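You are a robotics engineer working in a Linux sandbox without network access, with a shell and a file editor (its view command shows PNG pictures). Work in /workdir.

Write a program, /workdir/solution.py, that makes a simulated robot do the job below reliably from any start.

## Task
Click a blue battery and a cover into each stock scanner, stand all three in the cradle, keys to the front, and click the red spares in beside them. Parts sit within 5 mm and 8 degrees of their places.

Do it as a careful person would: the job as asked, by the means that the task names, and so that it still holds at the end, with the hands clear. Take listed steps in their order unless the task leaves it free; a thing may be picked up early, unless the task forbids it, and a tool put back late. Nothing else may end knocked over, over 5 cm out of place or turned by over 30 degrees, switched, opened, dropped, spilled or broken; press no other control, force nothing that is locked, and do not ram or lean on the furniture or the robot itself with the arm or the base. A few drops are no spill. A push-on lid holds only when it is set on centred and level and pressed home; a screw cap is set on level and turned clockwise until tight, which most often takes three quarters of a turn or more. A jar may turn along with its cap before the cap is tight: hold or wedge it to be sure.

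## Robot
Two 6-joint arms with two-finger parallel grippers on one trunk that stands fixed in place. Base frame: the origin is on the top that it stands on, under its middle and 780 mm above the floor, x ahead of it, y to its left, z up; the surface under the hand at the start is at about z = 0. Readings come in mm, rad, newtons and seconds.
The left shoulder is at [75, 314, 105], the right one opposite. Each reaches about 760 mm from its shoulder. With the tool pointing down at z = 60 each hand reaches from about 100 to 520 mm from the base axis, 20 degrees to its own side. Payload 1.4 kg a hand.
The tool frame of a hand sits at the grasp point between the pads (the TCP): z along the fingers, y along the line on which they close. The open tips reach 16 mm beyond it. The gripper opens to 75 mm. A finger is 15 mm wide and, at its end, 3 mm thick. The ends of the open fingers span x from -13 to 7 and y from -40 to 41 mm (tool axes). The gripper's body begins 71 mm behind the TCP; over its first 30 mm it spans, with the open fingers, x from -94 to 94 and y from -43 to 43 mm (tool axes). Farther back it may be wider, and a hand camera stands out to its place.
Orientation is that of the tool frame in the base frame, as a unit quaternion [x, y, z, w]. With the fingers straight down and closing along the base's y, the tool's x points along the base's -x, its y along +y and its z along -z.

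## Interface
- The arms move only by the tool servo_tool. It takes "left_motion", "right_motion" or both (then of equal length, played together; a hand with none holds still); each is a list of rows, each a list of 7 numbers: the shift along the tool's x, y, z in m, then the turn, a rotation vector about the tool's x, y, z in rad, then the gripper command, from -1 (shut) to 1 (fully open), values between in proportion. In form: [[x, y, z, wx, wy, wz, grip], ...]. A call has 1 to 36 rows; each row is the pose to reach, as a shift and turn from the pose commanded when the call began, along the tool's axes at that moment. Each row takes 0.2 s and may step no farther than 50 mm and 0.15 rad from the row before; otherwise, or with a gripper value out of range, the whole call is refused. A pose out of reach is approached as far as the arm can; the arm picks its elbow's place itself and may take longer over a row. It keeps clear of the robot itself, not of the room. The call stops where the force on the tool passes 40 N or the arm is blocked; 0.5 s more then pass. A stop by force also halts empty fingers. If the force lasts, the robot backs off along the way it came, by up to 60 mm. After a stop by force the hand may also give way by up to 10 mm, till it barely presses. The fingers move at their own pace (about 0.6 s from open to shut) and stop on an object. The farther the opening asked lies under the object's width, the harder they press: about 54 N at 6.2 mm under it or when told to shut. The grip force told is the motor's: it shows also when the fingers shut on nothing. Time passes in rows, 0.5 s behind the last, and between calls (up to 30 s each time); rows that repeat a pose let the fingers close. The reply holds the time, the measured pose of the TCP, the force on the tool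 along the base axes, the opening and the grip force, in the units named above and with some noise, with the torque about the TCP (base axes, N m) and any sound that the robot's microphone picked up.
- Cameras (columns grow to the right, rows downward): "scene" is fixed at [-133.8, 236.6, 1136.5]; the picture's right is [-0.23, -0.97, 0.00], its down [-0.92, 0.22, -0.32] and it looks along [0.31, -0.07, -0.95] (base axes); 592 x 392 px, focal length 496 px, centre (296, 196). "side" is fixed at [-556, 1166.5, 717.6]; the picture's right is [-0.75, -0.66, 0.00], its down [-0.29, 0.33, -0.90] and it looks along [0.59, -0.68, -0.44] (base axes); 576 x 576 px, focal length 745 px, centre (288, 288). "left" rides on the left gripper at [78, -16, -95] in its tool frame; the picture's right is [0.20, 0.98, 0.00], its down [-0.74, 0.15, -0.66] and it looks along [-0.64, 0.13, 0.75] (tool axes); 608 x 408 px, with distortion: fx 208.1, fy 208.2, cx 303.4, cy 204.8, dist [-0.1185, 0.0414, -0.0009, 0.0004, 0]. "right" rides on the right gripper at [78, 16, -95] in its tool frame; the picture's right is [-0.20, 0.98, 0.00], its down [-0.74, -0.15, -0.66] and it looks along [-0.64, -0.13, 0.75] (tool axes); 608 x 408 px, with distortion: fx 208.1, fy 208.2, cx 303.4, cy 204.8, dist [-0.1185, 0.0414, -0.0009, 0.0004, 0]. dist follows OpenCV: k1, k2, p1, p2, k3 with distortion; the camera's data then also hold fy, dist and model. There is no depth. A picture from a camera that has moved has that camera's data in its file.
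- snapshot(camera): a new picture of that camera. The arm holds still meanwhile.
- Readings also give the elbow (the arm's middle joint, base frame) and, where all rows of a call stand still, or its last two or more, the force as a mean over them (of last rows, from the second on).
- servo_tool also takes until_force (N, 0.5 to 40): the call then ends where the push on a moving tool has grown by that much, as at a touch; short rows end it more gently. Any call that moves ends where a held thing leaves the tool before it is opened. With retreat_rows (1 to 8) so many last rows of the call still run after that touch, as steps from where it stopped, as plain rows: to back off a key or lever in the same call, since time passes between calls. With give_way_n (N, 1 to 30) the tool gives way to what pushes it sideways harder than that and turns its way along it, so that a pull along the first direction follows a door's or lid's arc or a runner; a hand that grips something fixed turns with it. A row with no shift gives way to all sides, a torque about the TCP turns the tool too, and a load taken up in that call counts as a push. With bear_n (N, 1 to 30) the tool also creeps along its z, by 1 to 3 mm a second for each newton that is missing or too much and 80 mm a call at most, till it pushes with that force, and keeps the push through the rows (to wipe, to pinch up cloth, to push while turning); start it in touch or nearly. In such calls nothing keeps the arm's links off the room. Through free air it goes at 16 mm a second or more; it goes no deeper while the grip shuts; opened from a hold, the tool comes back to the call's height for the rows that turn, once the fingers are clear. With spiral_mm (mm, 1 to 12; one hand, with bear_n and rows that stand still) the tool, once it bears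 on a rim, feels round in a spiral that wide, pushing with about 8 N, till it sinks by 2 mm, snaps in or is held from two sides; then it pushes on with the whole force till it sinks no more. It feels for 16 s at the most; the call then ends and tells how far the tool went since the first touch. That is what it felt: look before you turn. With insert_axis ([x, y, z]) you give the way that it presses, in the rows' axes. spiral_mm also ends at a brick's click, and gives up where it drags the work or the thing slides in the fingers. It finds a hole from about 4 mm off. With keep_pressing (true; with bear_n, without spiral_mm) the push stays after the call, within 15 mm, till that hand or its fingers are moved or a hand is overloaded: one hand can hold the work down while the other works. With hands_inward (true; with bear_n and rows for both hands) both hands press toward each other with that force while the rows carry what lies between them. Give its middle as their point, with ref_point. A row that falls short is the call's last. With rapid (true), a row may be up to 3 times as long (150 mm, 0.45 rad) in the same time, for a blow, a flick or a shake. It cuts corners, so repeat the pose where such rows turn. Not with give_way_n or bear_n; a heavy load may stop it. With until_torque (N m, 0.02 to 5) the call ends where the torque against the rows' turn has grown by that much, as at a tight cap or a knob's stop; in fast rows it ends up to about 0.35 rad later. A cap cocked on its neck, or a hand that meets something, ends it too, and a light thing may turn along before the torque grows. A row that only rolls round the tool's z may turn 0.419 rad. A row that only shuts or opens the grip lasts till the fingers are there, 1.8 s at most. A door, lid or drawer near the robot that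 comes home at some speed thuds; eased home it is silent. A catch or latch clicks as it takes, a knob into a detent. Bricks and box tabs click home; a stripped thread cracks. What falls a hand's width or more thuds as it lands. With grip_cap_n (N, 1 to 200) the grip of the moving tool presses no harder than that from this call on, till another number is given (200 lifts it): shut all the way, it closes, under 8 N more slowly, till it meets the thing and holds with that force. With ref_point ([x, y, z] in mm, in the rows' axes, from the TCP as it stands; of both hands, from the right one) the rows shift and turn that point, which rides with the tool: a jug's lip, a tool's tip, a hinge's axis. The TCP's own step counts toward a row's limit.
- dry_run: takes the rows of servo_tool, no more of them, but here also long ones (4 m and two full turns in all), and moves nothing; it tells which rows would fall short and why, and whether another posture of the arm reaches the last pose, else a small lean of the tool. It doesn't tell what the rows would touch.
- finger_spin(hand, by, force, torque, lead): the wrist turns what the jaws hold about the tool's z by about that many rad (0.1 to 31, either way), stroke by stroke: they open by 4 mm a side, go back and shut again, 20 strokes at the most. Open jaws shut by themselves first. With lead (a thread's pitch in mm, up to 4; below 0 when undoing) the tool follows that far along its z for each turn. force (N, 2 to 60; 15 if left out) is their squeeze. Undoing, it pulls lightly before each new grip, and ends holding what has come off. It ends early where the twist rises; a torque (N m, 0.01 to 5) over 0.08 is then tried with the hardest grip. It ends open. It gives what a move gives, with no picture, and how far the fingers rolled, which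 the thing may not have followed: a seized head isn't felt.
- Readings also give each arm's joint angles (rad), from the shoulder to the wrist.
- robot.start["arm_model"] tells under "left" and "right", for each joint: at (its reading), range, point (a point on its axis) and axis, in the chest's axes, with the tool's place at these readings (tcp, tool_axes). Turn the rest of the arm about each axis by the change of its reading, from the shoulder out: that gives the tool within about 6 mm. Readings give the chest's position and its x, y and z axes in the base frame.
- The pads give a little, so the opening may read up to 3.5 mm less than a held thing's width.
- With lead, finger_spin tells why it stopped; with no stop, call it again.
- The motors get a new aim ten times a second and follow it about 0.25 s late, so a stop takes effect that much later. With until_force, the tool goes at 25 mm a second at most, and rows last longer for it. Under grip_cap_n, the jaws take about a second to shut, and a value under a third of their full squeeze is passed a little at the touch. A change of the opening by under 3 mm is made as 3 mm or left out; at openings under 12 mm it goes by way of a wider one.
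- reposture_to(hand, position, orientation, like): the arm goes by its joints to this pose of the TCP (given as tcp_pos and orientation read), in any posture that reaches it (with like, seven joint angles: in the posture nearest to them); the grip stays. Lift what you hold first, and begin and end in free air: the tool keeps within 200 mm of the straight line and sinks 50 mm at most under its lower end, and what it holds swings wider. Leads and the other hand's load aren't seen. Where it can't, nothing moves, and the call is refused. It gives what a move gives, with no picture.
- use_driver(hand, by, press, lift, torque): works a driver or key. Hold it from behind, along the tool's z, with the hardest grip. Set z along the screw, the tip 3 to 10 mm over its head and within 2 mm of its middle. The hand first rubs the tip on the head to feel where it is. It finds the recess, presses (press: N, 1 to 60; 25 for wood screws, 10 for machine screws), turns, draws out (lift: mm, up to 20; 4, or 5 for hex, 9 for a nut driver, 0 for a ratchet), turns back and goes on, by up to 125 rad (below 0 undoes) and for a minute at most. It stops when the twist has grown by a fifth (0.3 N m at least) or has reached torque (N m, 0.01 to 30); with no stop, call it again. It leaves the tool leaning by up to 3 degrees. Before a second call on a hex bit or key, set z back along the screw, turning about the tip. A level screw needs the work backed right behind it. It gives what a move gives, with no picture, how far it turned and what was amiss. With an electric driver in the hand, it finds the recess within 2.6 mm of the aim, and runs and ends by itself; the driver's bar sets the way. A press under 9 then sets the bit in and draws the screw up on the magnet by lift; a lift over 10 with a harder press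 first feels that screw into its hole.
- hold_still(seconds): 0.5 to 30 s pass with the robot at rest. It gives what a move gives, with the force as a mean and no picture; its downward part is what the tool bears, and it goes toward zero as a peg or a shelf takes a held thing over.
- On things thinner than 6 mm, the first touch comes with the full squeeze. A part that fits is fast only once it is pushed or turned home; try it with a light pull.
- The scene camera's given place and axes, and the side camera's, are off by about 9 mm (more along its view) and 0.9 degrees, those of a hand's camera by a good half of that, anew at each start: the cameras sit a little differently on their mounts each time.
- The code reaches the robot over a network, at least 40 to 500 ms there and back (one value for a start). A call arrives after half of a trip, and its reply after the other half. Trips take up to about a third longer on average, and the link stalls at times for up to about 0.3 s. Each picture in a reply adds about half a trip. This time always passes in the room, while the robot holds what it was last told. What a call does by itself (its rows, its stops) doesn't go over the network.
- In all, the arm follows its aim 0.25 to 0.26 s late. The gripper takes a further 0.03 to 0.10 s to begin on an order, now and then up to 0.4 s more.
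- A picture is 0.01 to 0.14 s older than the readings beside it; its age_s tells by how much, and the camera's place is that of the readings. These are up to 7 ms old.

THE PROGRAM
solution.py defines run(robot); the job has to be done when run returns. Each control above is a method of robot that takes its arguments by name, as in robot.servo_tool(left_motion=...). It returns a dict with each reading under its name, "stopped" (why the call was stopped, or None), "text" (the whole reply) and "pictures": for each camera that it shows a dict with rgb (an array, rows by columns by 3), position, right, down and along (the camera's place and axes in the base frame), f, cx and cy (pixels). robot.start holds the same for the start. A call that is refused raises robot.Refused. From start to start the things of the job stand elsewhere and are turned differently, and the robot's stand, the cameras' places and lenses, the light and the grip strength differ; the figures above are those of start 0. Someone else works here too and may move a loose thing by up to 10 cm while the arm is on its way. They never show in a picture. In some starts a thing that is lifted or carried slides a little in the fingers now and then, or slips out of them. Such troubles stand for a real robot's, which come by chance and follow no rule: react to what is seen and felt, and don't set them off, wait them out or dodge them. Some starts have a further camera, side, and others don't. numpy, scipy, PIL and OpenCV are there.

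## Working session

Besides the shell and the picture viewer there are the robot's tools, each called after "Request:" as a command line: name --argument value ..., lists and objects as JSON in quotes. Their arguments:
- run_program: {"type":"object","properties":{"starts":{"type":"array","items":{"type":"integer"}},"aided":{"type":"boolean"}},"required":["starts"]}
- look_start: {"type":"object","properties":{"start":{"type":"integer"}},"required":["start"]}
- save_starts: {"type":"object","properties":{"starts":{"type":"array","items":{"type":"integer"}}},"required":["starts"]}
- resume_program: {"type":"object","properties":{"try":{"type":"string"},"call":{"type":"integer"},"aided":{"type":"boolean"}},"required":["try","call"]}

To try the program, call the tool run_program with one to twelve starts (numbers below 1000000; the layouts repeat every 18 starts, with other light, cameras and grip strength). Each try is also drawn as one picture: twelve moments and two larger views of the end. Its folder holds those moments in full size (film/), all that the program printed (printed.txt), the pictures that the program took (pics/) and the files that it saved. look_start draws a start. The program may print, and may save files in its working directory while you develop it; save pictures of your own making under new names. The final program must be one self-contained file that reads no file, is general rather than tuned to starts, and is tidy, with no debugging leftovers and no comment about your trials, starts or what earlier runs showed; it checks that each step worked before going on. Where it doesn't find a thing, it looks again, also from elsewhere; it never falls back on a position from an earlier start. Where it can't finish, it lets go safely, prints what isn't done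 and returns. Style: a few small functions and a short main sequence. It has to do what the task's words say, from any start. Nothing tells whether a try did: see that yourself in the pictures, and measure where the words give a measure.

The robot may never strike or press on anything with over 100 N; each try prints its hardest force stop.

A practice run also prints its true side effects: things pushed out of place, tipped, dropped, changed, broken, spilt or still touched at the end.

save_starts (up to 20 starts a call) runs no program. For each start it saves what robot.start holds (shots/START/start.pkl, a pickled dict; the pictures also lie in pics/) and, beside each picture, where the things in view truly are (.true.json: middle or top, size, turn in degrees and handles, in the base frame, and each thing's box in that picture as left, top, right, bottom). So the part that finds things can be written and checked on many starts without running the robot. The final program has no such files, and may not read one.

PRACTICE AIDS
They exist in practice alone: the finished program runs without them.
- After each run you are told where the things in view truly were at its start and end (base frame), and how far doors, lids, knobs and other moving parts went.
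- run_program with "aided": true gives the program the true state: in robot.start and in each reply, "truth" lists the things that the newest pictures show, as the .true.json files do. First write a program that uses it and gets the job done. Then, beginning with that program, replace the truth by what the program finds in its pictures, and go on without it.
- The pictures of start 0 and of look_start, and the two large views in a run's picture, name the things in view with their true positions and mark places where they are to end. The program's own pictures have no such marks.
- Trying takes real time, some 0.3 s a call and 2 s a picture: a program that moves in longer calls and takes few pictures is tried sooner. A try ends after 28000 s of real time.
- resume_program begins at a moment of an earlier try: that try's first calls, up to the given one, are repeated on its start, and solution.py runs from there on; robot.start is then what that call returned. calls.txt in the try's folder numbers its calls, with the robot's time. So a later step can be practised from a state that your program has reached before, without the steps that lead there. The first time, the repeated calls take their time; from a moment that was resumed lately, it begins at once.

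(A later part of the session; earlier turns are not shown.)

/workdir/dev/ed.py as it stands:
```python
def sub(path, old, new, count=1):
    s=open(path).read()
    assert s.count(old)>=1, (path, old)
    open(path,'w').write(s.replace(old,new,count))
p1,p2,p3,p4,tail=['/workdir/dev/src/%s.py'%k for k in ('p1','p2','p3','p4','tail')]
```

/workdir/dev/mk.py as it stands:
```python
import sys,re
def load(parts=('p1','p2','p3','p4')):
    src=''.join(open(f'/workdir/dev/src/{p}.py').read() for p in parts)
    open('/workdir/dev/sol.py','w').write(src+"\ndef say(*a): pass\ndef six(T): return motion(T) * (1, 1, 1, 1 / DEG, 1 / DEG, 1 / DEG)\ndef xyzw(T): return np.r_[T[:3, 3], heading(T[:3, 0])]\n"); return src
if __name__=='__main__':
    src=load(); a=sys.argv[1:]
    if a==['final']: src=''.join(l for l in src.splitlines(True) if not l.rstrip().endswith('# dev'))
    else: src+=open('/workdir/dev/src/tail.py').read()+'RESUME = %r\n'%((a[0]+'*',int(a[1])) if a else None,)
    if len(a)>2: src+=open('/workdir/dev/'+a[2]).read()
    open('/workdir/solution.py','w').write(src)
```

```bash
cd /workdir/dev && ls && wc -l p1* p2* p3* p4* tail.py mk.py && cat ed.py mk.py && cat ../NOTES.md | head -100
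```

```text
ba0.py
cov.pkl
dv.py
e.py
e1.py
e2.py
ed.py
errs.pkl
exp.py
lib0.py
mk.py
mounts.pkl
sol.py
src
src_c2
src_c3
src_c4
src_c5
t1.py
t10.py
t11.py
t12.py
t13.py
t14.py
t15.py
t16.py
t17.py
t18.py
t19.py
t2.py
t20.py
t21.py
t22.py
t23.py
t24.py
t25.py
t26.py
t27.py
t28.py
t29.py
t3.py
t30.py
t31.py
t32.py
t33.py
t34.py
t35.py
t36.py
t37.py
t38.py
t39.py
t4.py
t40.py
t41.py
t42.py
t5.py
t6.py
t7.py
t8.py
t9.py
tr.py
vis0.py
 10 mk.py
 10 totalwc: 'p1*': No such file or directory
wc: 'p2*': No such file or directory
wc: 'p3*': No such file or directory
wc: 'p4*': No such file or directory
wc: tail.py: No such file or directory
```

```bash
cd /workdir/dev && ls src src_c5 && wc -l src/* && cat ed.py mk.py
```

```text
src:
p1.py
p2.py
p3.py
p4.py
tail.py
x1.py
x2.py
x3.py

src_c5:
p1.py
p2.py
p3.py
p4.py
tail.py
x1.py
x2.py
x3.py
  320 src/p1.py
  336 src/p2.py
  262 src/p3.py
  369 src/p4.py
  108 src/tail.py
  109 src/x1.py
   34 src/x2.py
   30 src/x3.py
 1568 total
def sub(path, old, new, count=1):
    s=open(path).read()
    assert s.count(old)>=1, (path, old)
    open(path,'w').write(s.replace(old,new,count))
p1,p2,p3,p4,tail=['/workdir/dev/src/%s.py'%k for k in ('p1','p2','p3','p4','tail')]
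import sys,re
def load(parts=('p1','p2','p3','p4')):
    src=''.join(open(f'/workdir/dev/src/{p}.py').read() for p in parts)
    open('/workdir/dev/sol.py','w').write(src+"\ndef say(*a): pass\ndef six(T): return motion(T) * (1, 1, 1, 1 / DEG, 1 / DEG, 1 / DEG)\ndef xyzw(T): return np.r_[T[:3, 3], heading(T[:3, 0])]\n"); return src
if __name__=='__main__':
    src=load(); a=sys.argv[1:]
    if a==['final']: src=''.join(l for l in src.splitlines(True) if not l.rstrip().endswith('# dev'))
    else: src+=open('/workdir/dev/src/tail.py').read()+'RESUME = %r\n'%((a[0]+'*',int(a[1])) if a else None,)
    if len(a)>2: src+=open('/workdir/dev/'+a[2]).read()
    open('/workdir/solution.py','w').write(src)
```

```bash
cd /workdir/dev && cat src/p1*
```

```text
"""Fits batteries and covers to the stock scanners, stands them in the cradle, adds the spares.

Lengths are in mm. A pose is a 4x4 matrix; a small motion is a shift and a rotation vector.
A part's own frame has x along its length, z up and the origin in the middle of its underside.
"""
import collections
import contextlib
import functools
import itertools

import cv2
import numpy as np
from scipy.ndimage import gaussian_filter1d, maximum_filter, maximum_filter1d
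from scipy.sparse.csgraph import dijkstra
from scipy.spatial.distance import pdist, squareform
from scipy.spatial.transform import Rotation

X, Y, Z = np.eye(3)
DEG = np.pi / 180
inv, norm = np.linalg.inv, np.linalg.norm
RANDOM = np.random.default_rng(0)


class Trouble(Exception):
    """A step did not work out; it may be tried again."""


class NoRoom(Trouble):
    """An arm has no free way to where it should go."""


# ---------------------------------------------------------------- geometry

def pose(shift=(0, 0, 0), turn=(0, 0, 0)):
    many = np.broadcast_shapes(np.shape(shift), np.shape(turn))[:-1]
    T = np.tile(np.eye(4), (*many, 1, 1))
    turns = Rotation.from_rotvec(np.reshape(turn, (-1, 3))).as_matrix()
    T[..., :3, :3], T[..., :3, 3] = turns.reshape(*np.shape(turn), 3), shift
    return T


def motion(T):
    return np.r_[T[:3, 3], Rotation.from_matrix(T[:3, :3]).as_rotvec()]


def moved(T, step):
    return T @ pose(step[:3], step[3:])


def apply(T, points):
    return np.asarray(points, float) @ np.swapaxes(T[..., :3, :3], -1, -2) + T[..., None, :3, 3]


def cross_matrix(v):
    return np.cross(np.eye(3), v)


def adjoint(T):
    R = T[:3, :3]
    return np.block([[R, cross_matrix(T[:3, 3]) @ R], [np.zeros((3, 3)), R]])


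def unit(v):
    return v / (norm(v, axis=-1, keepdims=True) + 1e-12)


def heading(v):
    return np.arctan2(v[1], v[0]) / DEG


def flat(place, yaw=0):
    return pose(place, Z * yaw * DEG)


def hand_pose(place, yaw=0, tilt=0):
    """Fingers down, then raised by tilt toward the heading yaw; the camera is behind them."""
    return flat(place, yaw) @ pose(turn=Y * (180 - tilt) * DEG)


def gap(a, b):
    """Distance in mm and angle in degrees between two poses."""
    step = motion(inv(a) @ b)
    return norm(step[:3]), norm(step[3:]) / DEG


def corners(low, high):
    return np.array(list(itertools.product(*zip(low, high))), float)


def box(T, low, high):
    """An obstacle: the pose of its middle and its half size."""
    return T @ pose(np.add(low, high) / 2), np.subtract(high, low) / 2


def distance(points, boxes):
    """Signed distance of each point from the nearest box."""
    beyond = np.array([np.abs(apply(inv(T), points)) - half for T, half in boxes])
    return (norm(np.maximum(beyond, 0), axis=-1) + np.minimum(beyond.max(-1), 0)).min(0)


# ---------------------------------------------------------------- arms

class Arm:
    """One arm, with a running estimate of how far its joints are from their readings."""

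    JOINTS = [0, 1, 3, 4, 5, 6]
    STEADY_ERROR = np.array([.6, .9, .9, 1.5, 1.8, 1.5]) * DEG
    POSTURE_ERROR = np.array([.3, .3, .3, .5, .6, .5]) * DEG
    PLAY = np.array([.2, .2, .2, .6, .9, .6]) * DEG

    def __init__(self, robot, side):
        self.robot, self.side, self.reply = robot, side, robot.start
        model, chest = robot.start["arm_model"][side], np.array(robot.start["chest position"])
        self.zero, self.limits, pivots, axes = (
            np.array(model[key], float)[self.JOINTS] for key in ("at", "range", "point", "axis"))
        self.pivots, self.axes = pivots + chest, unit(axes)
        self.base = pose((*self.pivots[0, :2], 0))
        self.twists = np.zeros((6, 4, 4))
        self.twists[:, :3, :3] = [cross_matrix(axis) for axis in self.axes]
        self.twists[:, :3, 3] = np.cross(self.pivots, self.axes)
        self.home = pose(model["tcp"] + chest,
                         Rotation.from_matrix(np.transpose(model["tool_axes"])).as_rotvec())
        camera = robot.start["pictures"][side]
        axes = np.transpose([camera[key] for key in ("right", "down", "along")])
        self.mount = inv(self.reading) @ pose(camera["position"],
                                              Rotation.from_matrix(axes).as_rotvec())
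        self.errors, self.checked_at = np.zeros((2, 6)), self.value("joint angles")
        self.opening, self.load, self.clicks = 75., None, 0

    def value(self, name):
        return np.array(self.reply[f"{self.side}_{name}"], float)

    @property
    def reading(self):
        return pose(self.value("tcp_pos"), Rotation.from_quat(self.value("orientation")).as_rotvec())

    @property
    def nearness(self):
        """How much of the error found in the last checked posture holds in the present one."""
        return np.exp(-norm(self.value("joint angles") - self.checked_at))

    @property
    def offsets(self):
        return self.errors[0] + self.errors[1] * self.nearness

    @property
    def joints(self):
        return self.value("joint angles")[self.JOINTS] + self.offsets

    @property
    def tool(self):
        return inv(self.to_reading(self.joints)) @ self.reading

    def to_reading(self, joints):
        return self.forward(joints - self.offsets) @ inv(self.forward(joints))

    def bearing(self, place):
        return heading(np.subtract(place[:2], self.pivots[0, :2]))

    def around(self, bearing, radius, height):
        return apply(self.base @ flat(0 * Z, bearing), [(radius, 0, height)])[0]

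    def links(self, joints):
        angles = np.moveaxis(joints - self.zero, -1, 0)[..., None, None]
        turns = [np.eye(4) + np.sin(a) * K + (1 - np.cos(a)) * (K @ K)
                 for a, K in zip(angles, self.twists)]
        return list(itertools.accumulate(turns, np.matmul))

    def forward(self, joints):
        return self.links(joints)[-1] @ self.home

    def jacobian(self, joints):
        return np.transpose([adjoint(link) @ np.r_[K[:3, 3], axis]
                             for link, K, axis in zip(self.links(joints), self.twists, self.axes)])

    def solve(self, target, joints=None, reserve=.03):
        """The joint angles that come nearest to a pose, and by how many mm they miss it."""
        if joints is None:
            joints = np.array([self.bearing(target[:3, 3]) * DEG * self.axes[0, 2],
                               .3, 1.5, 1.2, 1.57, 0])
        weights = np.array([1, 1, 1, 200, 200, 200])
        low, high = (self.limits + (reserve, -reserve)).T + self.offsets
        for _ in range(30):
            T = self.forward(joints)
            miss = weights * motion(inv(T) @ target)
            if norm(miss) < .01:
                break
            A = weights[:, None] * (adjoint(inv(T)) @ self.jacobian(joints))
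            step = np.linalg.solve(A.T @ A + 100 * np.eye(6), A.T @ miss)
            A = A * np.where(step > 0, joints < high, joints > low)
            step = np.linalg.solve(A.T @ A + 100 * np.eye(6), A.T @ miss)
            joints = np.clip(joints + step / max(1, 2 * np.abs(step).max()), low, high)
        return joints, norm(miss)

    def room(self, target, boxes, opening):
        """The clearance at a pose; far below zero unless the pose is well within reach."""
        joints, miss = self.solve(target, reserve=.09)
        return self.clearance(joints, boxes, opening) if miss < 1 else -99

    def clearance(self, joints, boxes, opening=None):
        """For each posture, the least room between the boxes and the arm, hand and load."""
        half = (self.opening if opening is None else opening) / 2
        hand = [(x, side * y, z, radius) for side in (-1, 1) for x, y, z, radius in (
            (3, half, 12, 4), (-9, half, 12, 4), (1, half + 1, -3, 5), (-18, half + 1, -3, 5),
            (0, half + 1, -17, 8), (-25, half + 1, -17, 8), (-5, half + 7, -40, 12),
            (-38, half + 7, -45, 12), (-5, half + 15, -62, 13), (-40, half + 15, -62, 13),
            (-74, half + 12, -66, 13), (-80, 30, -86, 16), (-45, 30, -86, 16), (-10, 30, -86, 16),
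            (85, 16, -100, 16), (-44, 0, -150 + 25 * side, 38))]
        load = apply(self.load.in_hand, self.load.kind.hull) if self.load else np.zeros((1, 3))
        hand, links = np.array([(*point, 0) for point in load] + hand), self.links(joints)
        forearm = np.linspace(self.pivots[2], self.pivots[3], 5)
        points = np.concatenate([apply(links[5] @ self.home, hand[:, :3]), apply(links[2], forearm),
                                 apply(links[3], self.pivots[4:5])], axis=-2)
        room = distance(points, boxes) - np.r_[hand[:, 3], 40, 30, 30, 30, 45, 50]
        from_base = norm(points[..., :len(load), :2] - self.pivots[0, :2], axis=-1) - 70
        return np.minimum(room.min(-1), from_base.min(-1))

    def route(self, goal, boxes, margin=22):
        """A short chain of postures that keeps the margin, or as much as its ends allow."""
        start = self.joints
        nodes, weights = [start, goal], np.array([1, 1, 1, .5, .5, .2])
        ends = [(self.forward(q)[:3, 3], self.clearance(q, boxes)) for q in nodes]
        if ends[1][1] < -4:
            raise NoRoom(f"the {self.side} arm has no room where it should go")

        def roomy(postures):
            places = self.forward(postures)[..., :3, 3]
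            allowed = [room - 2 + norm(places - end, axis=-1) / 8 for end, room in ends]
            return np.all(self.clearance(postures, boxes) >= np.minimum(margin, np.min(allowed, 0)))

        @functools.cache
        def free(a, b):
            count = int(norm((nodes[a] - nodes[b]) * weights) * 30) + 3
            return roomy(np.linspace(nodes[a], nodes[b], count))

        def shortest():
            lengths = squareform(pdist(nodes * weights) + .1)
            while (before := dijkstra(lengths, indices=1, return_predecessors=True)[1])[0] >= 0:
                chain = [0]
                while chain[-1] != 1:
                    chain.append(before[chain[-1]])
                blocked = [leg for leg in zip(chain, chain[1:]) if not free(*sorted(leg))]
                if not blocked:
                    return [nodes[k] for k in chain]
                lengths[blocked[0]] = lengths[blocked[0][::-1]] = 0

        if free(0, 1):
            return nodes
        for spread in (0, 20, 40, 60, 90, 120):
            for share, (up, back) in itertools.product(
                    np.linspace(0, 1, 7), ((35, 0), (90, 0), (90, 80), (90, 160), (140, 120))):
                between = start + share * (goal - start)
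                T = self.forward(between) @ flat(0 * Z, RANDOM.normal(0, spread / 2))
                T[:3, 3] += (up * Z - back * unit((T[:3, 3] - self.pivots[0]) * (1, 1, 0))
                             + RANDOM.normal(0, spread, 3) * (1, 1, .4))
                via, _ = self.solve(T, between)
                if roomy(via):
                    nodes.append(via)
            if chain := shortest():
                return chain
        raise NoRoom(f"the {self.side} arm has no free way")

    def send(self, steps, **options):
        """Play steps (poses seen from the tool as it stands) and return why they were stopped."""
        grip = self.opening / 37.5 - 1
        rows = [[*map(float, motion(step) * (1e-3, 1e-3, 1e-3, 1, 1, 1)), grip] for step in steps]
        self.reply = self.robot.servo_tool(**{f"{self.side}_motion": rows}, **options)
        self.clicks += "snap" in str(self.reply.get("heard"))
        return self.reply["stopped"]

    def follow(self, readings):
        origin = self.reading
        for first in range(0, len(readings), 35):
            part = readings[first:first + 35]
            stopped = self.send([inv(origin) @ T for T in (*part, part[-1])])
            if stopped:
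                raise Trouble(f"the {self.side} arm was stopped: {stopped}")
            origin = part[-1]

    def travel(self, target, boxes):
        """Go to a pose through free air, or as near to it as the arm can."""
        chain = self.route(self.solve(target)[0], boxes)
        path = np.vstack([np.linspace(a, b, 60) for a, b in zip(chain, chain[1:])])
        poses = self.forward(path - self.offsets)
        rows = np.cumsum([0] + [max(np.divide(gap(a, b), (28, 5.5)))
                                for a, b in zip(poses, poses[1:])])
        eased = (1 - np.cos(np.linspace(0, np.pi, int(rows[-1] * np.pi / 2) + 3)[1:])) / 2
        path = np.transpose([np.interp(eased * rows[-1], rows, angle) for angle in path.T])
        self.follow(list(self.forward(path - self.offsets)))

    def line(self, target, stride=15, **options):
        """Go straight to a pose; returns why the move was stopped, if it was."""
        goal = self.to_reading(self.solve(target, self.joints)[0]) @ target
        step = motion(inv(self.reading) @ goal)
        count = min(35, int(max(norm(step[:3]) / stride, norm(step[3:]) / .08)) + 1)
        return self.send([moved(np.eye(4), step * min(1, k / count))
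                          for k in range(1, count + 2)], **options)

    def settle(self, target, within=1.):
        """Go straight to a pose and take out what friction and sag leave over."""
        for _ in range(5):
            stopped = self.line(target)
            if stopped:
                raise Trouble(f"the {self.side} arm was stopped: {stopped}")
            off, turned = gap(self.tool, target)
            if off < within and turned < .8 * within:
                break

    def shift(self, by, **options):
        return self.line(pose(by) @ self.tool, **options)

    def bear(self, force, rows, **options):
        """Press straight down."""
        down = [float(share) for share in -self.tool[2, :3]]
        return self.send([np.eye(4)] * rows, bear_n=force, insert_axis=down, **options)

    def grip(self, opening):
        self.opening = float(opening)
        self.send([np.eye(4)])
        return float(self.value("width"))
```

```bash
cd /workdir/dev && cat src/p2*
```

```text
# ---------------------------------------------------------------- what the parts look like

LIGHT, YELLOW, BLUE, RED, WHITE = np.array(
    [(2, 2, 2), (3, 3, -6), (-3, -3, 6), (6, -3, -3), (0, 6, 0)]) / 6
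WALL = 4.2
EDGE = np.dtype([("point", float, 3), ("along", float, 3), ("face", float, 3), ("side", float, 3),
                 ("colour", float, 3), ("outline", bool), ("radius", float), ("room", float)])


def edge(a, b, count, face, side, colour, outline=False, radius=0, room=99):
    """Points from a to b where the colour falls off toward side; room is the way to its like."""
    a, b = np.array(a, float), np.array(b, float)
    return [(a + (b - a) * (k + .5) / count, unit(b - a), face, side, colour, outline, radius, room)
            for k in range(count)]


def patch(middle, size, counts, colour, room, face=Z):
    """The borders of a rectangle on a level face."""
    found = []
    for (along, across), count, sign in (
            (*pair, sign) for pair in zip(((X, Y), (Y, X)), counts) for sign in (-1, 1)):
        centre = middle + sign * across * (across[:2] @ size) / 2
        half = along * max((along[:2] @ size) / 2 - 1.5, .4)
        found += edge(centre - half, centre + half, count, face, sign * across, colour, room=room)
    return found


def block(middle, size, counts, colour, radius=0, room=99):
    """The edges of a block, each of which counts where it lies on the block's outline."""
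    half, found = np.array(size) / 2 - radius, []
    for (along, a, b), count in zip(((X, Y, Z), (Y, Z, X), (Z, X, Y)), counts):
        for face, side in itertools.product((a, -a), (b, -b)):
            centre, reach = middle + (face + side) * half, along * (along @ half - 2)
            found += edge(centre - reach, centre + reach, count, face, side, colour,
                          True, radius, room)
    return found


def well(floor):
    """The low black wall round a battery's seat."""
    found = []
    for sign in (-1, 1):
        for place, size, counts in ((19 * Y, (57.3, 2.8, WALL), (14, 0, 0)),
                                    (30.05 * X, (2.8, 35.2, WALL), (0, 9, 0))):
            found += block(floor + sign * place + WALL / 2 * Z, size, counts, -LIGHT, room=3)
    return found


def battery_edges(seat, height, colour, label=WHITE):
    return (patch(seat + height * Z, (44.35, 26.3), (12, 8), label, 3)
            + block(seat + height / 2 * Z, (55, 33.3, height), (12, 8, 2), colour))


def filled_well(floor, height, *colours):
    return (battery_edges(floor + WALL * Z, height - WALL, *colours)
            + block(floor + WALL / 2 * Z, (62.9, 40.8, WALL), (12, 8, 0), -LIGHT, room=3))


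def cover_edges(seat, way):
    """A cover's stripes lie a little off its middle, toward one end or the other."""
    top = seat + (way / 2, 0, 18)
    stripes = [patch(top + 4.02 * k * X, (1.9, 28.2), (0, 3), LIGHT, 1.6) for k in range(-3, 4)]
    ends = [patch(top + 4.02 * k * X, (1.9, 28.2), (1, 0), LIGHT, 4) for k in range(-3, 4)]
    return (sum(stripes + ends, patch(top, (26, 28.2), (0, 7), LIGHT, 2.5))
            + block(seat + 9 * Z, (68.9, 47.4, 18), (14, 10, 2), -LIGHT))


def cradle_edges(*spares):
    """spares are the numbers of the bays that are filled."""
    found = []
    for rim in POCKETS:
        found += patch(rim, (33.9, 68), (7, 12), LIGHT, 3) + patch(rim, (27.2, 61.3), (7, 12), -LIGHT, 3)
    for k, bay in enumerate(BAYS):
        contacts = [patch(bay + y * Y, (8, 3), (2, 1), YELLOW, 2) for y in (-5, 0, 5)]
        found += filled_well(bay, 19, RED) if k in spares else sum(contacts, well(bay))
    return found


def card_edges():
    """The instruction card leans back; its origin is the middle of its front foot."""
    back, _, up = pose(turn=CARD_LEAN * Y)[:3, :3].T
    sides = [edge(s * 210 * Y + 3 * up, s * 210 * Y + 90 * up, 15, -back, s * Y, Z) for s in (-1, 1)]
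    return sum(sides, edge(-205 * Y, 205 * Y, 30, -back, -up, Z))


def transformed(edges, T):
    edges = edges.copy()
    edges["point"] = apply(T, edges["point"])
    for key in ("along", "face", "side"):
        edges[key] = (edges[key] @ T[:3, :3].T).round(9)
    return edges


class Kind:
    """A sort of part: its body, the hump on that (foot and size) and its sets of edges."""

    def __init__(self, name, size, *looks, hump=None, frame=np.eye(4)):
        self.name, self.size, self.is_scanner = name, np.array(size, float), "scanner" in name
        self.looks = [np.array(edges, EDGE) for edges in looks]
        blocks = [(0 * Z, self.size), (0 * Z, self.size * (1 / 3, 1, 1))] + [hump] * bool(hump)
        spans = [foot + np.multiply(size, ((-.5, -.5, 0), (.5, .5, 1))) for foot, size in blocks]
        self.hull = np.vstack([corners(*span) for span in spans])
        self.solids = [box(frame, *span) for span in spans[::2]]

    def alike(self, T):
        """The poses in which it looks and fits as it does at T."""
        return [T] if len(self.solids) > 1 else [T, T @ flat(0 * Z, 180)]

    def resting(self, turns):
        """Its poses, so turned, when it touches a level floor with its middle over the origin."""
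        points, poses = apply(turns, self.hull), np.array(turns)
        poses[..., :3, 3] -= points.min(-2) + np.ptp(points, axis=-2) * (.5, .5, 0)
        return poses


SEAT = np.array([-11.7, 0, 20.5])
BAYS = [np.array([0, y, 12.2]) for y in (-89, -151)]
POCKETS = [np.array([.5, y, 44]) for y in (134.8, 59.6, -15.5)]
CARD_LEAN = 30 * DEG
BODY = (block(10.25 * Z, (149.55, 53.5, 20.5), (30, 12, 2), YELLOW, 4)
        + patch(-15.75 * X, (104.7, 44.8), (16, 10), -YELLOW, 4, -Z)
        + patch(-15.3 * X, (11, 27.4), (3, 8), RED, 4, -Z))

BATTERY = Kind("blue battery", (56, 34, 14), battery_edges(0 * Z, 14, BLUE))
SPARE = Kind("red spare", (56, 34, 19), battery_edges(0 * Z, 19, RED))
COVER = Kind("cover", (70, 48, 18), *(cover_edges(0 * Z, way) for way in (1, -1)))
EMPTY = Kind("empty scanner", (150, 54, 20.5), BODY + well(SEAT), hump=(SEAT, (63, 41, WALL)))
LOADED = Kind("scanner with battery", EMPTY.size,
              BODY + filled_well(SEAT, 14, (0, 0, 1), (1, 0, -.4)), hump=(SEAT, (63, 41, 14)))
CLOSED = Kind("scanner with cover", EMPTY.size, *(BODY + cover_edges(SEAT, way) for way in (1, -1)),
              hump=(SEAT, COVER.size))
CRADLE = Kind("cradle", (100, 364, 16), cradle_edges(), cradle_edges(0), cradle_edges(1),
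              hump=(POCKETS[1] * (1, 1, 0), (36, 220, 44)))
CARD = Kind("card", (170, 432, 310), card_edges(), frame=pose(turn=CARD_LEAN * Y) @ pose(80 * X))

RESTS = [pose(turn=turn * 90 * DEG) for turn in (0 * X, 2 * X, X, -X, Y, -Y)]


def rest_of(T):
    """The turn that lays a part on the side which is the lowest at T."""
    return max(RESTS, key=lambda rest: rest[2] @ (*T[2, :3], 0))


def finger_edges(width):
    found, facing = [], np.array([.6, 0, -.8])
    for s in (-1, 1):
        for a, b, count, side in (((-17.5, 0, 5), (-44.9, 0, -35), 14, (-.3, -s, .3)),
                                  ((5, 3, 8), (5.9, 5.6, -10), 6, s * Y),
                                  ((5.9, 8.2, -18), (5.9, 18.1, -42), 10, s * Y),
                                  ((5, .5, 14), (5, 1.5, 14), 2, X + Z)):
            ends = (np.array([a, b]) + Y * width / 2) * (1, s, 1)
            found += edge(*ends, count, facing, side, -LIGHT)
    return np.array(found, EDGE)


def gripper_solids(width):
    """Corner points of convex pieces that make up the fingers and the gripper's body."""
    sections = [(16, -13, 7, 3), (-15, -32, 7, 8), (-38, -48, 7, 18), (-60, -88, 7, 30)]
    rings = [corners((back, 0, z), (front, thick, z)) + Y * width / 2
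             for z, back, front, thick in sections]
    fingers = [np.vstack(pair) * (1, s, 1) for s in (-1, 1) for pair in zip(rings, rings[1:])]
    return fingers + [corners((-95, -70, -100), (7, 70, -58))]


# ---------------------------------------------------------------- pictures

Sight = collections.namedtuple("Sight", "share pose covariance support")


def best_of(sights):
    return max(sights, key=lambda sight: sight.share)


class View:
    """A picture of a hand camera. Poses here are in the camera's frame."""

    def __init__(self, picture):
        self.lens = {key: picture[key] for key in ("f", "fy", "cx", "cy", "dist")}
        self.image = cv2.GaussianBlur(np.float32(picture["rgb"]), (5, 5), .6)
        self.hidden = np.zeros(self.image.shape[:2], np.float32)

    def project(self, points):
        x, y = np.moveaxis(points[..., :2] / np.maximum(points[..., 2:], 1), -1, 0)
        k1, k2, p1, p2, k3 = self.lens["dist"]
        r = np.minimum(x * x + y * y, 25)
        bulge = 1 + r * (k1 + r * (k2 + r * k3))
        u = x * bulge + 2 * p1 * x * y + p2 * (r + 2 * x * x)
        v = y * bulge + 2 * p2 * x * y + p1 * (r + 2 * y * y)
        return np.stack([self.lens["f"] * u + self.lens["cx"],
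                         self.lens["fy"] * v + self.lens["cy"]], -1)

    def hide(self, points):
        """Leave out the pixels that a convex solid covers."""
        outline = cv2.convexHull(np.int32(np.clip(self.project(points), -2000, 2000)))
        cv2.fillConvexPoly(self.hidden, outline, 1)
        cv2.polylines(self.hidden, [outline], True, 1, 5)

    def sample(self, pixels):
        """Colours at a grid of pixels, and whether each can be seen."""
        pixels = np.float32(np.clip(pixels, -9, 2000))
        hidden = cv2.remap(self.hidden, pixels, None, cv2.INTER_LINEAR, borderValue=1)
        return cv2.remap(self.image, pixels, None, cv2.INTER_CUBIC), hidden < .1

    def lay_out(self, edges, T):
        """The edges that face the camera: their pixels, normals, scales and pose derivatives."""
        if inv(T)[2, 3] < SEAT[2] / 2:  # from its key side, a scanner hides what is on its back
            edges = edges[edges["point"][:, 2] < SEAT[2] - 1]
        points, along, face, side = (transformed(edges, T)[key] for key in EDGE.names[:4])
        front, flank = (face * points).sum(1) < 0, (side * points).sum(1) < 0
        out = unit(np.cross(along, points))
        out *= np.sign((out * (side + face * edges["outline"][:, None])).sum(1))[:, None]
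        points += out * edges["radius"][:, None]
        pixels = self.project(points)
        slopes = np.stack([self.project(points + .01 * e) - pixels for e in (X, Y, Z)], -1) * 100
        normal = unit(np.einsum("nij,nj->ni", slopes, along))[:, ::-1] * (1, -1)
        slope = np.einsum("ni,nij->nj", normal, slopes)
        sign = np.sign((slope * out).sum(1))[:, None]
        normal, slope = normal * sign, slope * sign
        scale = np.where(edges["outline"], (slope * out).sum(1), np.abs((slope * side).sum(1)))
        seen = (np.where(edges["outline"], front != flank, front) & (points[:, 2] > 20)
                & (edges["room"] * scale > 1.4) & self.sample(pixels[None])[1][0])
        change = np.c_[slope, np.cross(points, slope)] @ adjoint(T)
        return edges[seen], pixels[seen], normal[seen], scale[seen], change[seen]

    def contrast(self, edges, pixels, normal, offsets):
        """How sharply each edge's colour falls at the offsets along its normal, and how bright."""
        def across(shift):
            line = pixels[:, None] + normal[:, None] * (offsets + shift)[:, None]
            samples = [self.sample(line + k * normal[:, None, ::-1] * (1, -1)) for k in (-1, 0, 1)]
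            return np.mean([colour for colour, _ in samples], 0), samples[1][1]
        (inner, seen_inner), (outer, seen_outer) = across(-.5), across(.5)
        fall = np.einsum("nsc,nc->ns", inner - outer, edges["colour"]) * (seen_inner & seen_outer)
        return fall, (inner + outer).mean(2) / 2 + 15

    def snap(self, edges, T, spread, reach):
        """The best of many poses drawn round T, judged by the edges within reach pixels."""
        edges, pixels, normal, _, change = self.lay_out(edges, T)
        if len(edges) < 12:
            return T
        fall, light = self.contrast(edges, pixels, normal, np.arange(-reach, reach + .1, .5))
        strength, best = np.tanh(np.maximum(fall / light - .015, 0) / .06), np.zeros(6)
        for blur, share in ((reach / 3, 1), (reach / 6, .4), (reach / 12, .15)):
            blurred = gaussian_filter1d(maximum_filter1d(strength, int(blur) | 1), blur / 2 + .5)
            steps = np.vstack([best, best + RANDOM.normal(size=(2500, 6)) * spread * share])
            cells = np.clip(np.rint(2 * (steps @ change.T + reach)), 0, 4 * reach).astype(int)
            best = steps[(blurred[np.arange(len(edges)), cells].mean(1)
                          - .01 * ((steps / spread) ** 2).sum(1)).argmax()]
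        return moved(T, best)

    def refine(self, edges, T, prior, spread):
        """Fit a pose to the nearest edges, and tell which share of them match."""
        covariance = np.diag(spread ** 2)
        for reach in (3, 3, 2, 2, 1.5, 1.5):
            seen, pixels, normal, scale, change = self.lay_out(edges, T)
            if len(seen) < 20:
                return Sight(0, T, covariance, 0)
            offsets = np.arange(-reach - .25, reach + .3, .25)
            fall, light = self.contrast(seen, pixels, normal, offsets)
            near = np.abs(offsets) <= np.minimum(reach, seen["room"] * scale)[:, None]
            rows, peak = np.arange(len(seen)), np.where(near, fall, -999).argmax(1)
            a, b, c = (fall[rows, peak + k] for k in (-1, 0, 1))
            sharp = (b > .022 * light[rows, peak]) & (b >= a) & (b >= c)
            miss = offsets[peak] + (a - c) / np.minimum(a - 2 * b + c, -1e-6) / 8
            pull, step = motion(inv(T) @ prior) / spread ** 2, np.zeros(6)
            for _ in range(3):
                weight = sharp / (1 + ((miss - change @ step) * 4 / reach) ** 2) / .5 ** 2
                covariance = inv(change.T @ (weight[:, None] * change) + np.diag(spread ** -2))
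                step = covariance @ (change.T @ (weight * miss) + pull)
            T = moved(T, step)
        match, crosswise = sharp & (np.abs(miss - change @ step) < .8), np.abs(seen["along"][:, 1]) > .9
        share = min(match[which].sum() / max(which.sum(), least)
                    for which, least in ((crosswise, 4), (~crosswise, 20)))
        return Sight(share, T, covariance, match.sum() - (~match).sum())

    def fit(self, edges, T, spread):
        """Find a part's pose near T; spread tells how far off T may be, in mm and degrees."""
        spread = np.multiply(spread, (1, 1, 1, DEG, DEG, DEG))
        fits = [self.refine(edges, T, T, spread)]
        for reach in (14, 30):
            if fits[-1].share < .85:
                near = self.snap(edges, self.snap(edges, T, spread, reach), spread / 3, 8)
                fits.append(self.refine(edges, near, T, spread))
        return best_of(fits)

    def find(self, kind, T, spread):
        return best_of(self.fit(edges, T, spread) for edges in kind.looks)

    def edge_maps(self, colours):
        """For each colour and each of 16 ways in the picture, how sharply it falls off that way."""
        image, maps = cv2.GaussianBlur(self.image, (5, 5), .8), []
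        ways = np.float32([flat(0 * Z, k * 22.5)[:2, 0] for k in range(16)])
        for colour in np.float32(colours):
            level, light = image @ colour, image.mean(2) + 15
            fall = -np.stack(np.gradient(level)[::-1], -1)
            strength = np.tanh(np.maximum(norm(fall, axis=-1) / light - .01, 0) / .05)
            if abs(colour.sum()) < .01 and colour @ YELLOW > -1:
                strength *= cv2.dilate(np.uint8(level > .15 * light), np.ones((5, 5)))
            maps += [strength * np.maximum(unit(fall) @ way, 0) ** 4 * (self.hidden == 0)
                     for way in ways]
        return maps

    def agreement(self, edges, layers, poses, maps):
        """For each of many poses, by how much the edges found outweigh the edges missing."""
        eye = inv(poses)[:, None, :3, 3]
        rays = edges["point"] - eye
        front, flank = (np.einsum("nmi,mi->nm", rays, edges[key]) < 0 for key in ("face", "side"))
        seen = np.where(edges["outline"], front != flank, front)
        seen &= (eye[..., 2] > SEAT[2] / 2) | (edges["point"][:, 2] < SEAT[2] - 1)
        n, m = np.nonzero(seen)
        out, turns = unit(np.cross(edges["along"][m], rays[n, m])), poses[n, :3, :3]
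        outward = edges["side"] + edges["face"] * edges["outline"][:, None]
        out *= np.sign((out * outward[m]).sum(1))[:, None]
        points = np.einsum("nij,nj->ni", turns, rays[n, m] + out * edges["radius"][m, None])
        way = np.rint(heading(np.einsum("nij,nj->in", turns, out)) / 22.5).astype(int) % 16
        u, v = np.clip(np.rint(self.project(points)), 0, np.array(maps.shape[:0:-1]) - 1).astype(int).T
        return np.bincount(n, maps[16 * layers[m] + way, v, u], len(poses))

    def candidates(self, kind, poses, spread, count):
        """Breed the likeliest poses of a kind from many guesses, by steps of about spread."""
        edges = kind.looks[0][kind.looks[0]["room"] > 2][::2]
        colours, layers = np.unique(edges["colour"], axis=0, return_inverse=True)
        sharp, blind = self.edge_maps(colours), np.pad(self.hidden[1:-1, 1:-1], 1, constant_values=1)
        for reach in (9, 7, 5, 5, 3, 3, 1):
            maps = np.array([np.where(blind, -.1, cv2.blur(cv2.dilate(one, np.ones((reach, reach))),
                                                           (reach, reach)) - .35) for one in sharp])
            scores = np.concatenate([self.agreement(edges, layers, poses[k:k + 2000], maps)
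                                     for k in range(0, len(poses), 2000)])
            poses = poses[np.argsort(-scores)]
            niches = np.c_[poses[:, :3, 3] / 25, poses[:, :3, 0] * 2, poses[:, :3, 2] * 2] // 1
            best = poses[np.sort(np.unique(niches, axis=0, return_index=True)[1])[:15 * reach]]
            steps = RANDOM.normal(size=(len(best), 400 // reach, 6)) * spread * reach / 9
            steps[:, 0] = 0
            poses = (best[:, None] @ pose(steps[..., :3], steps[..., 3:] * DEG)).reshape(-1, 4, 4)
        return best[:count]
```

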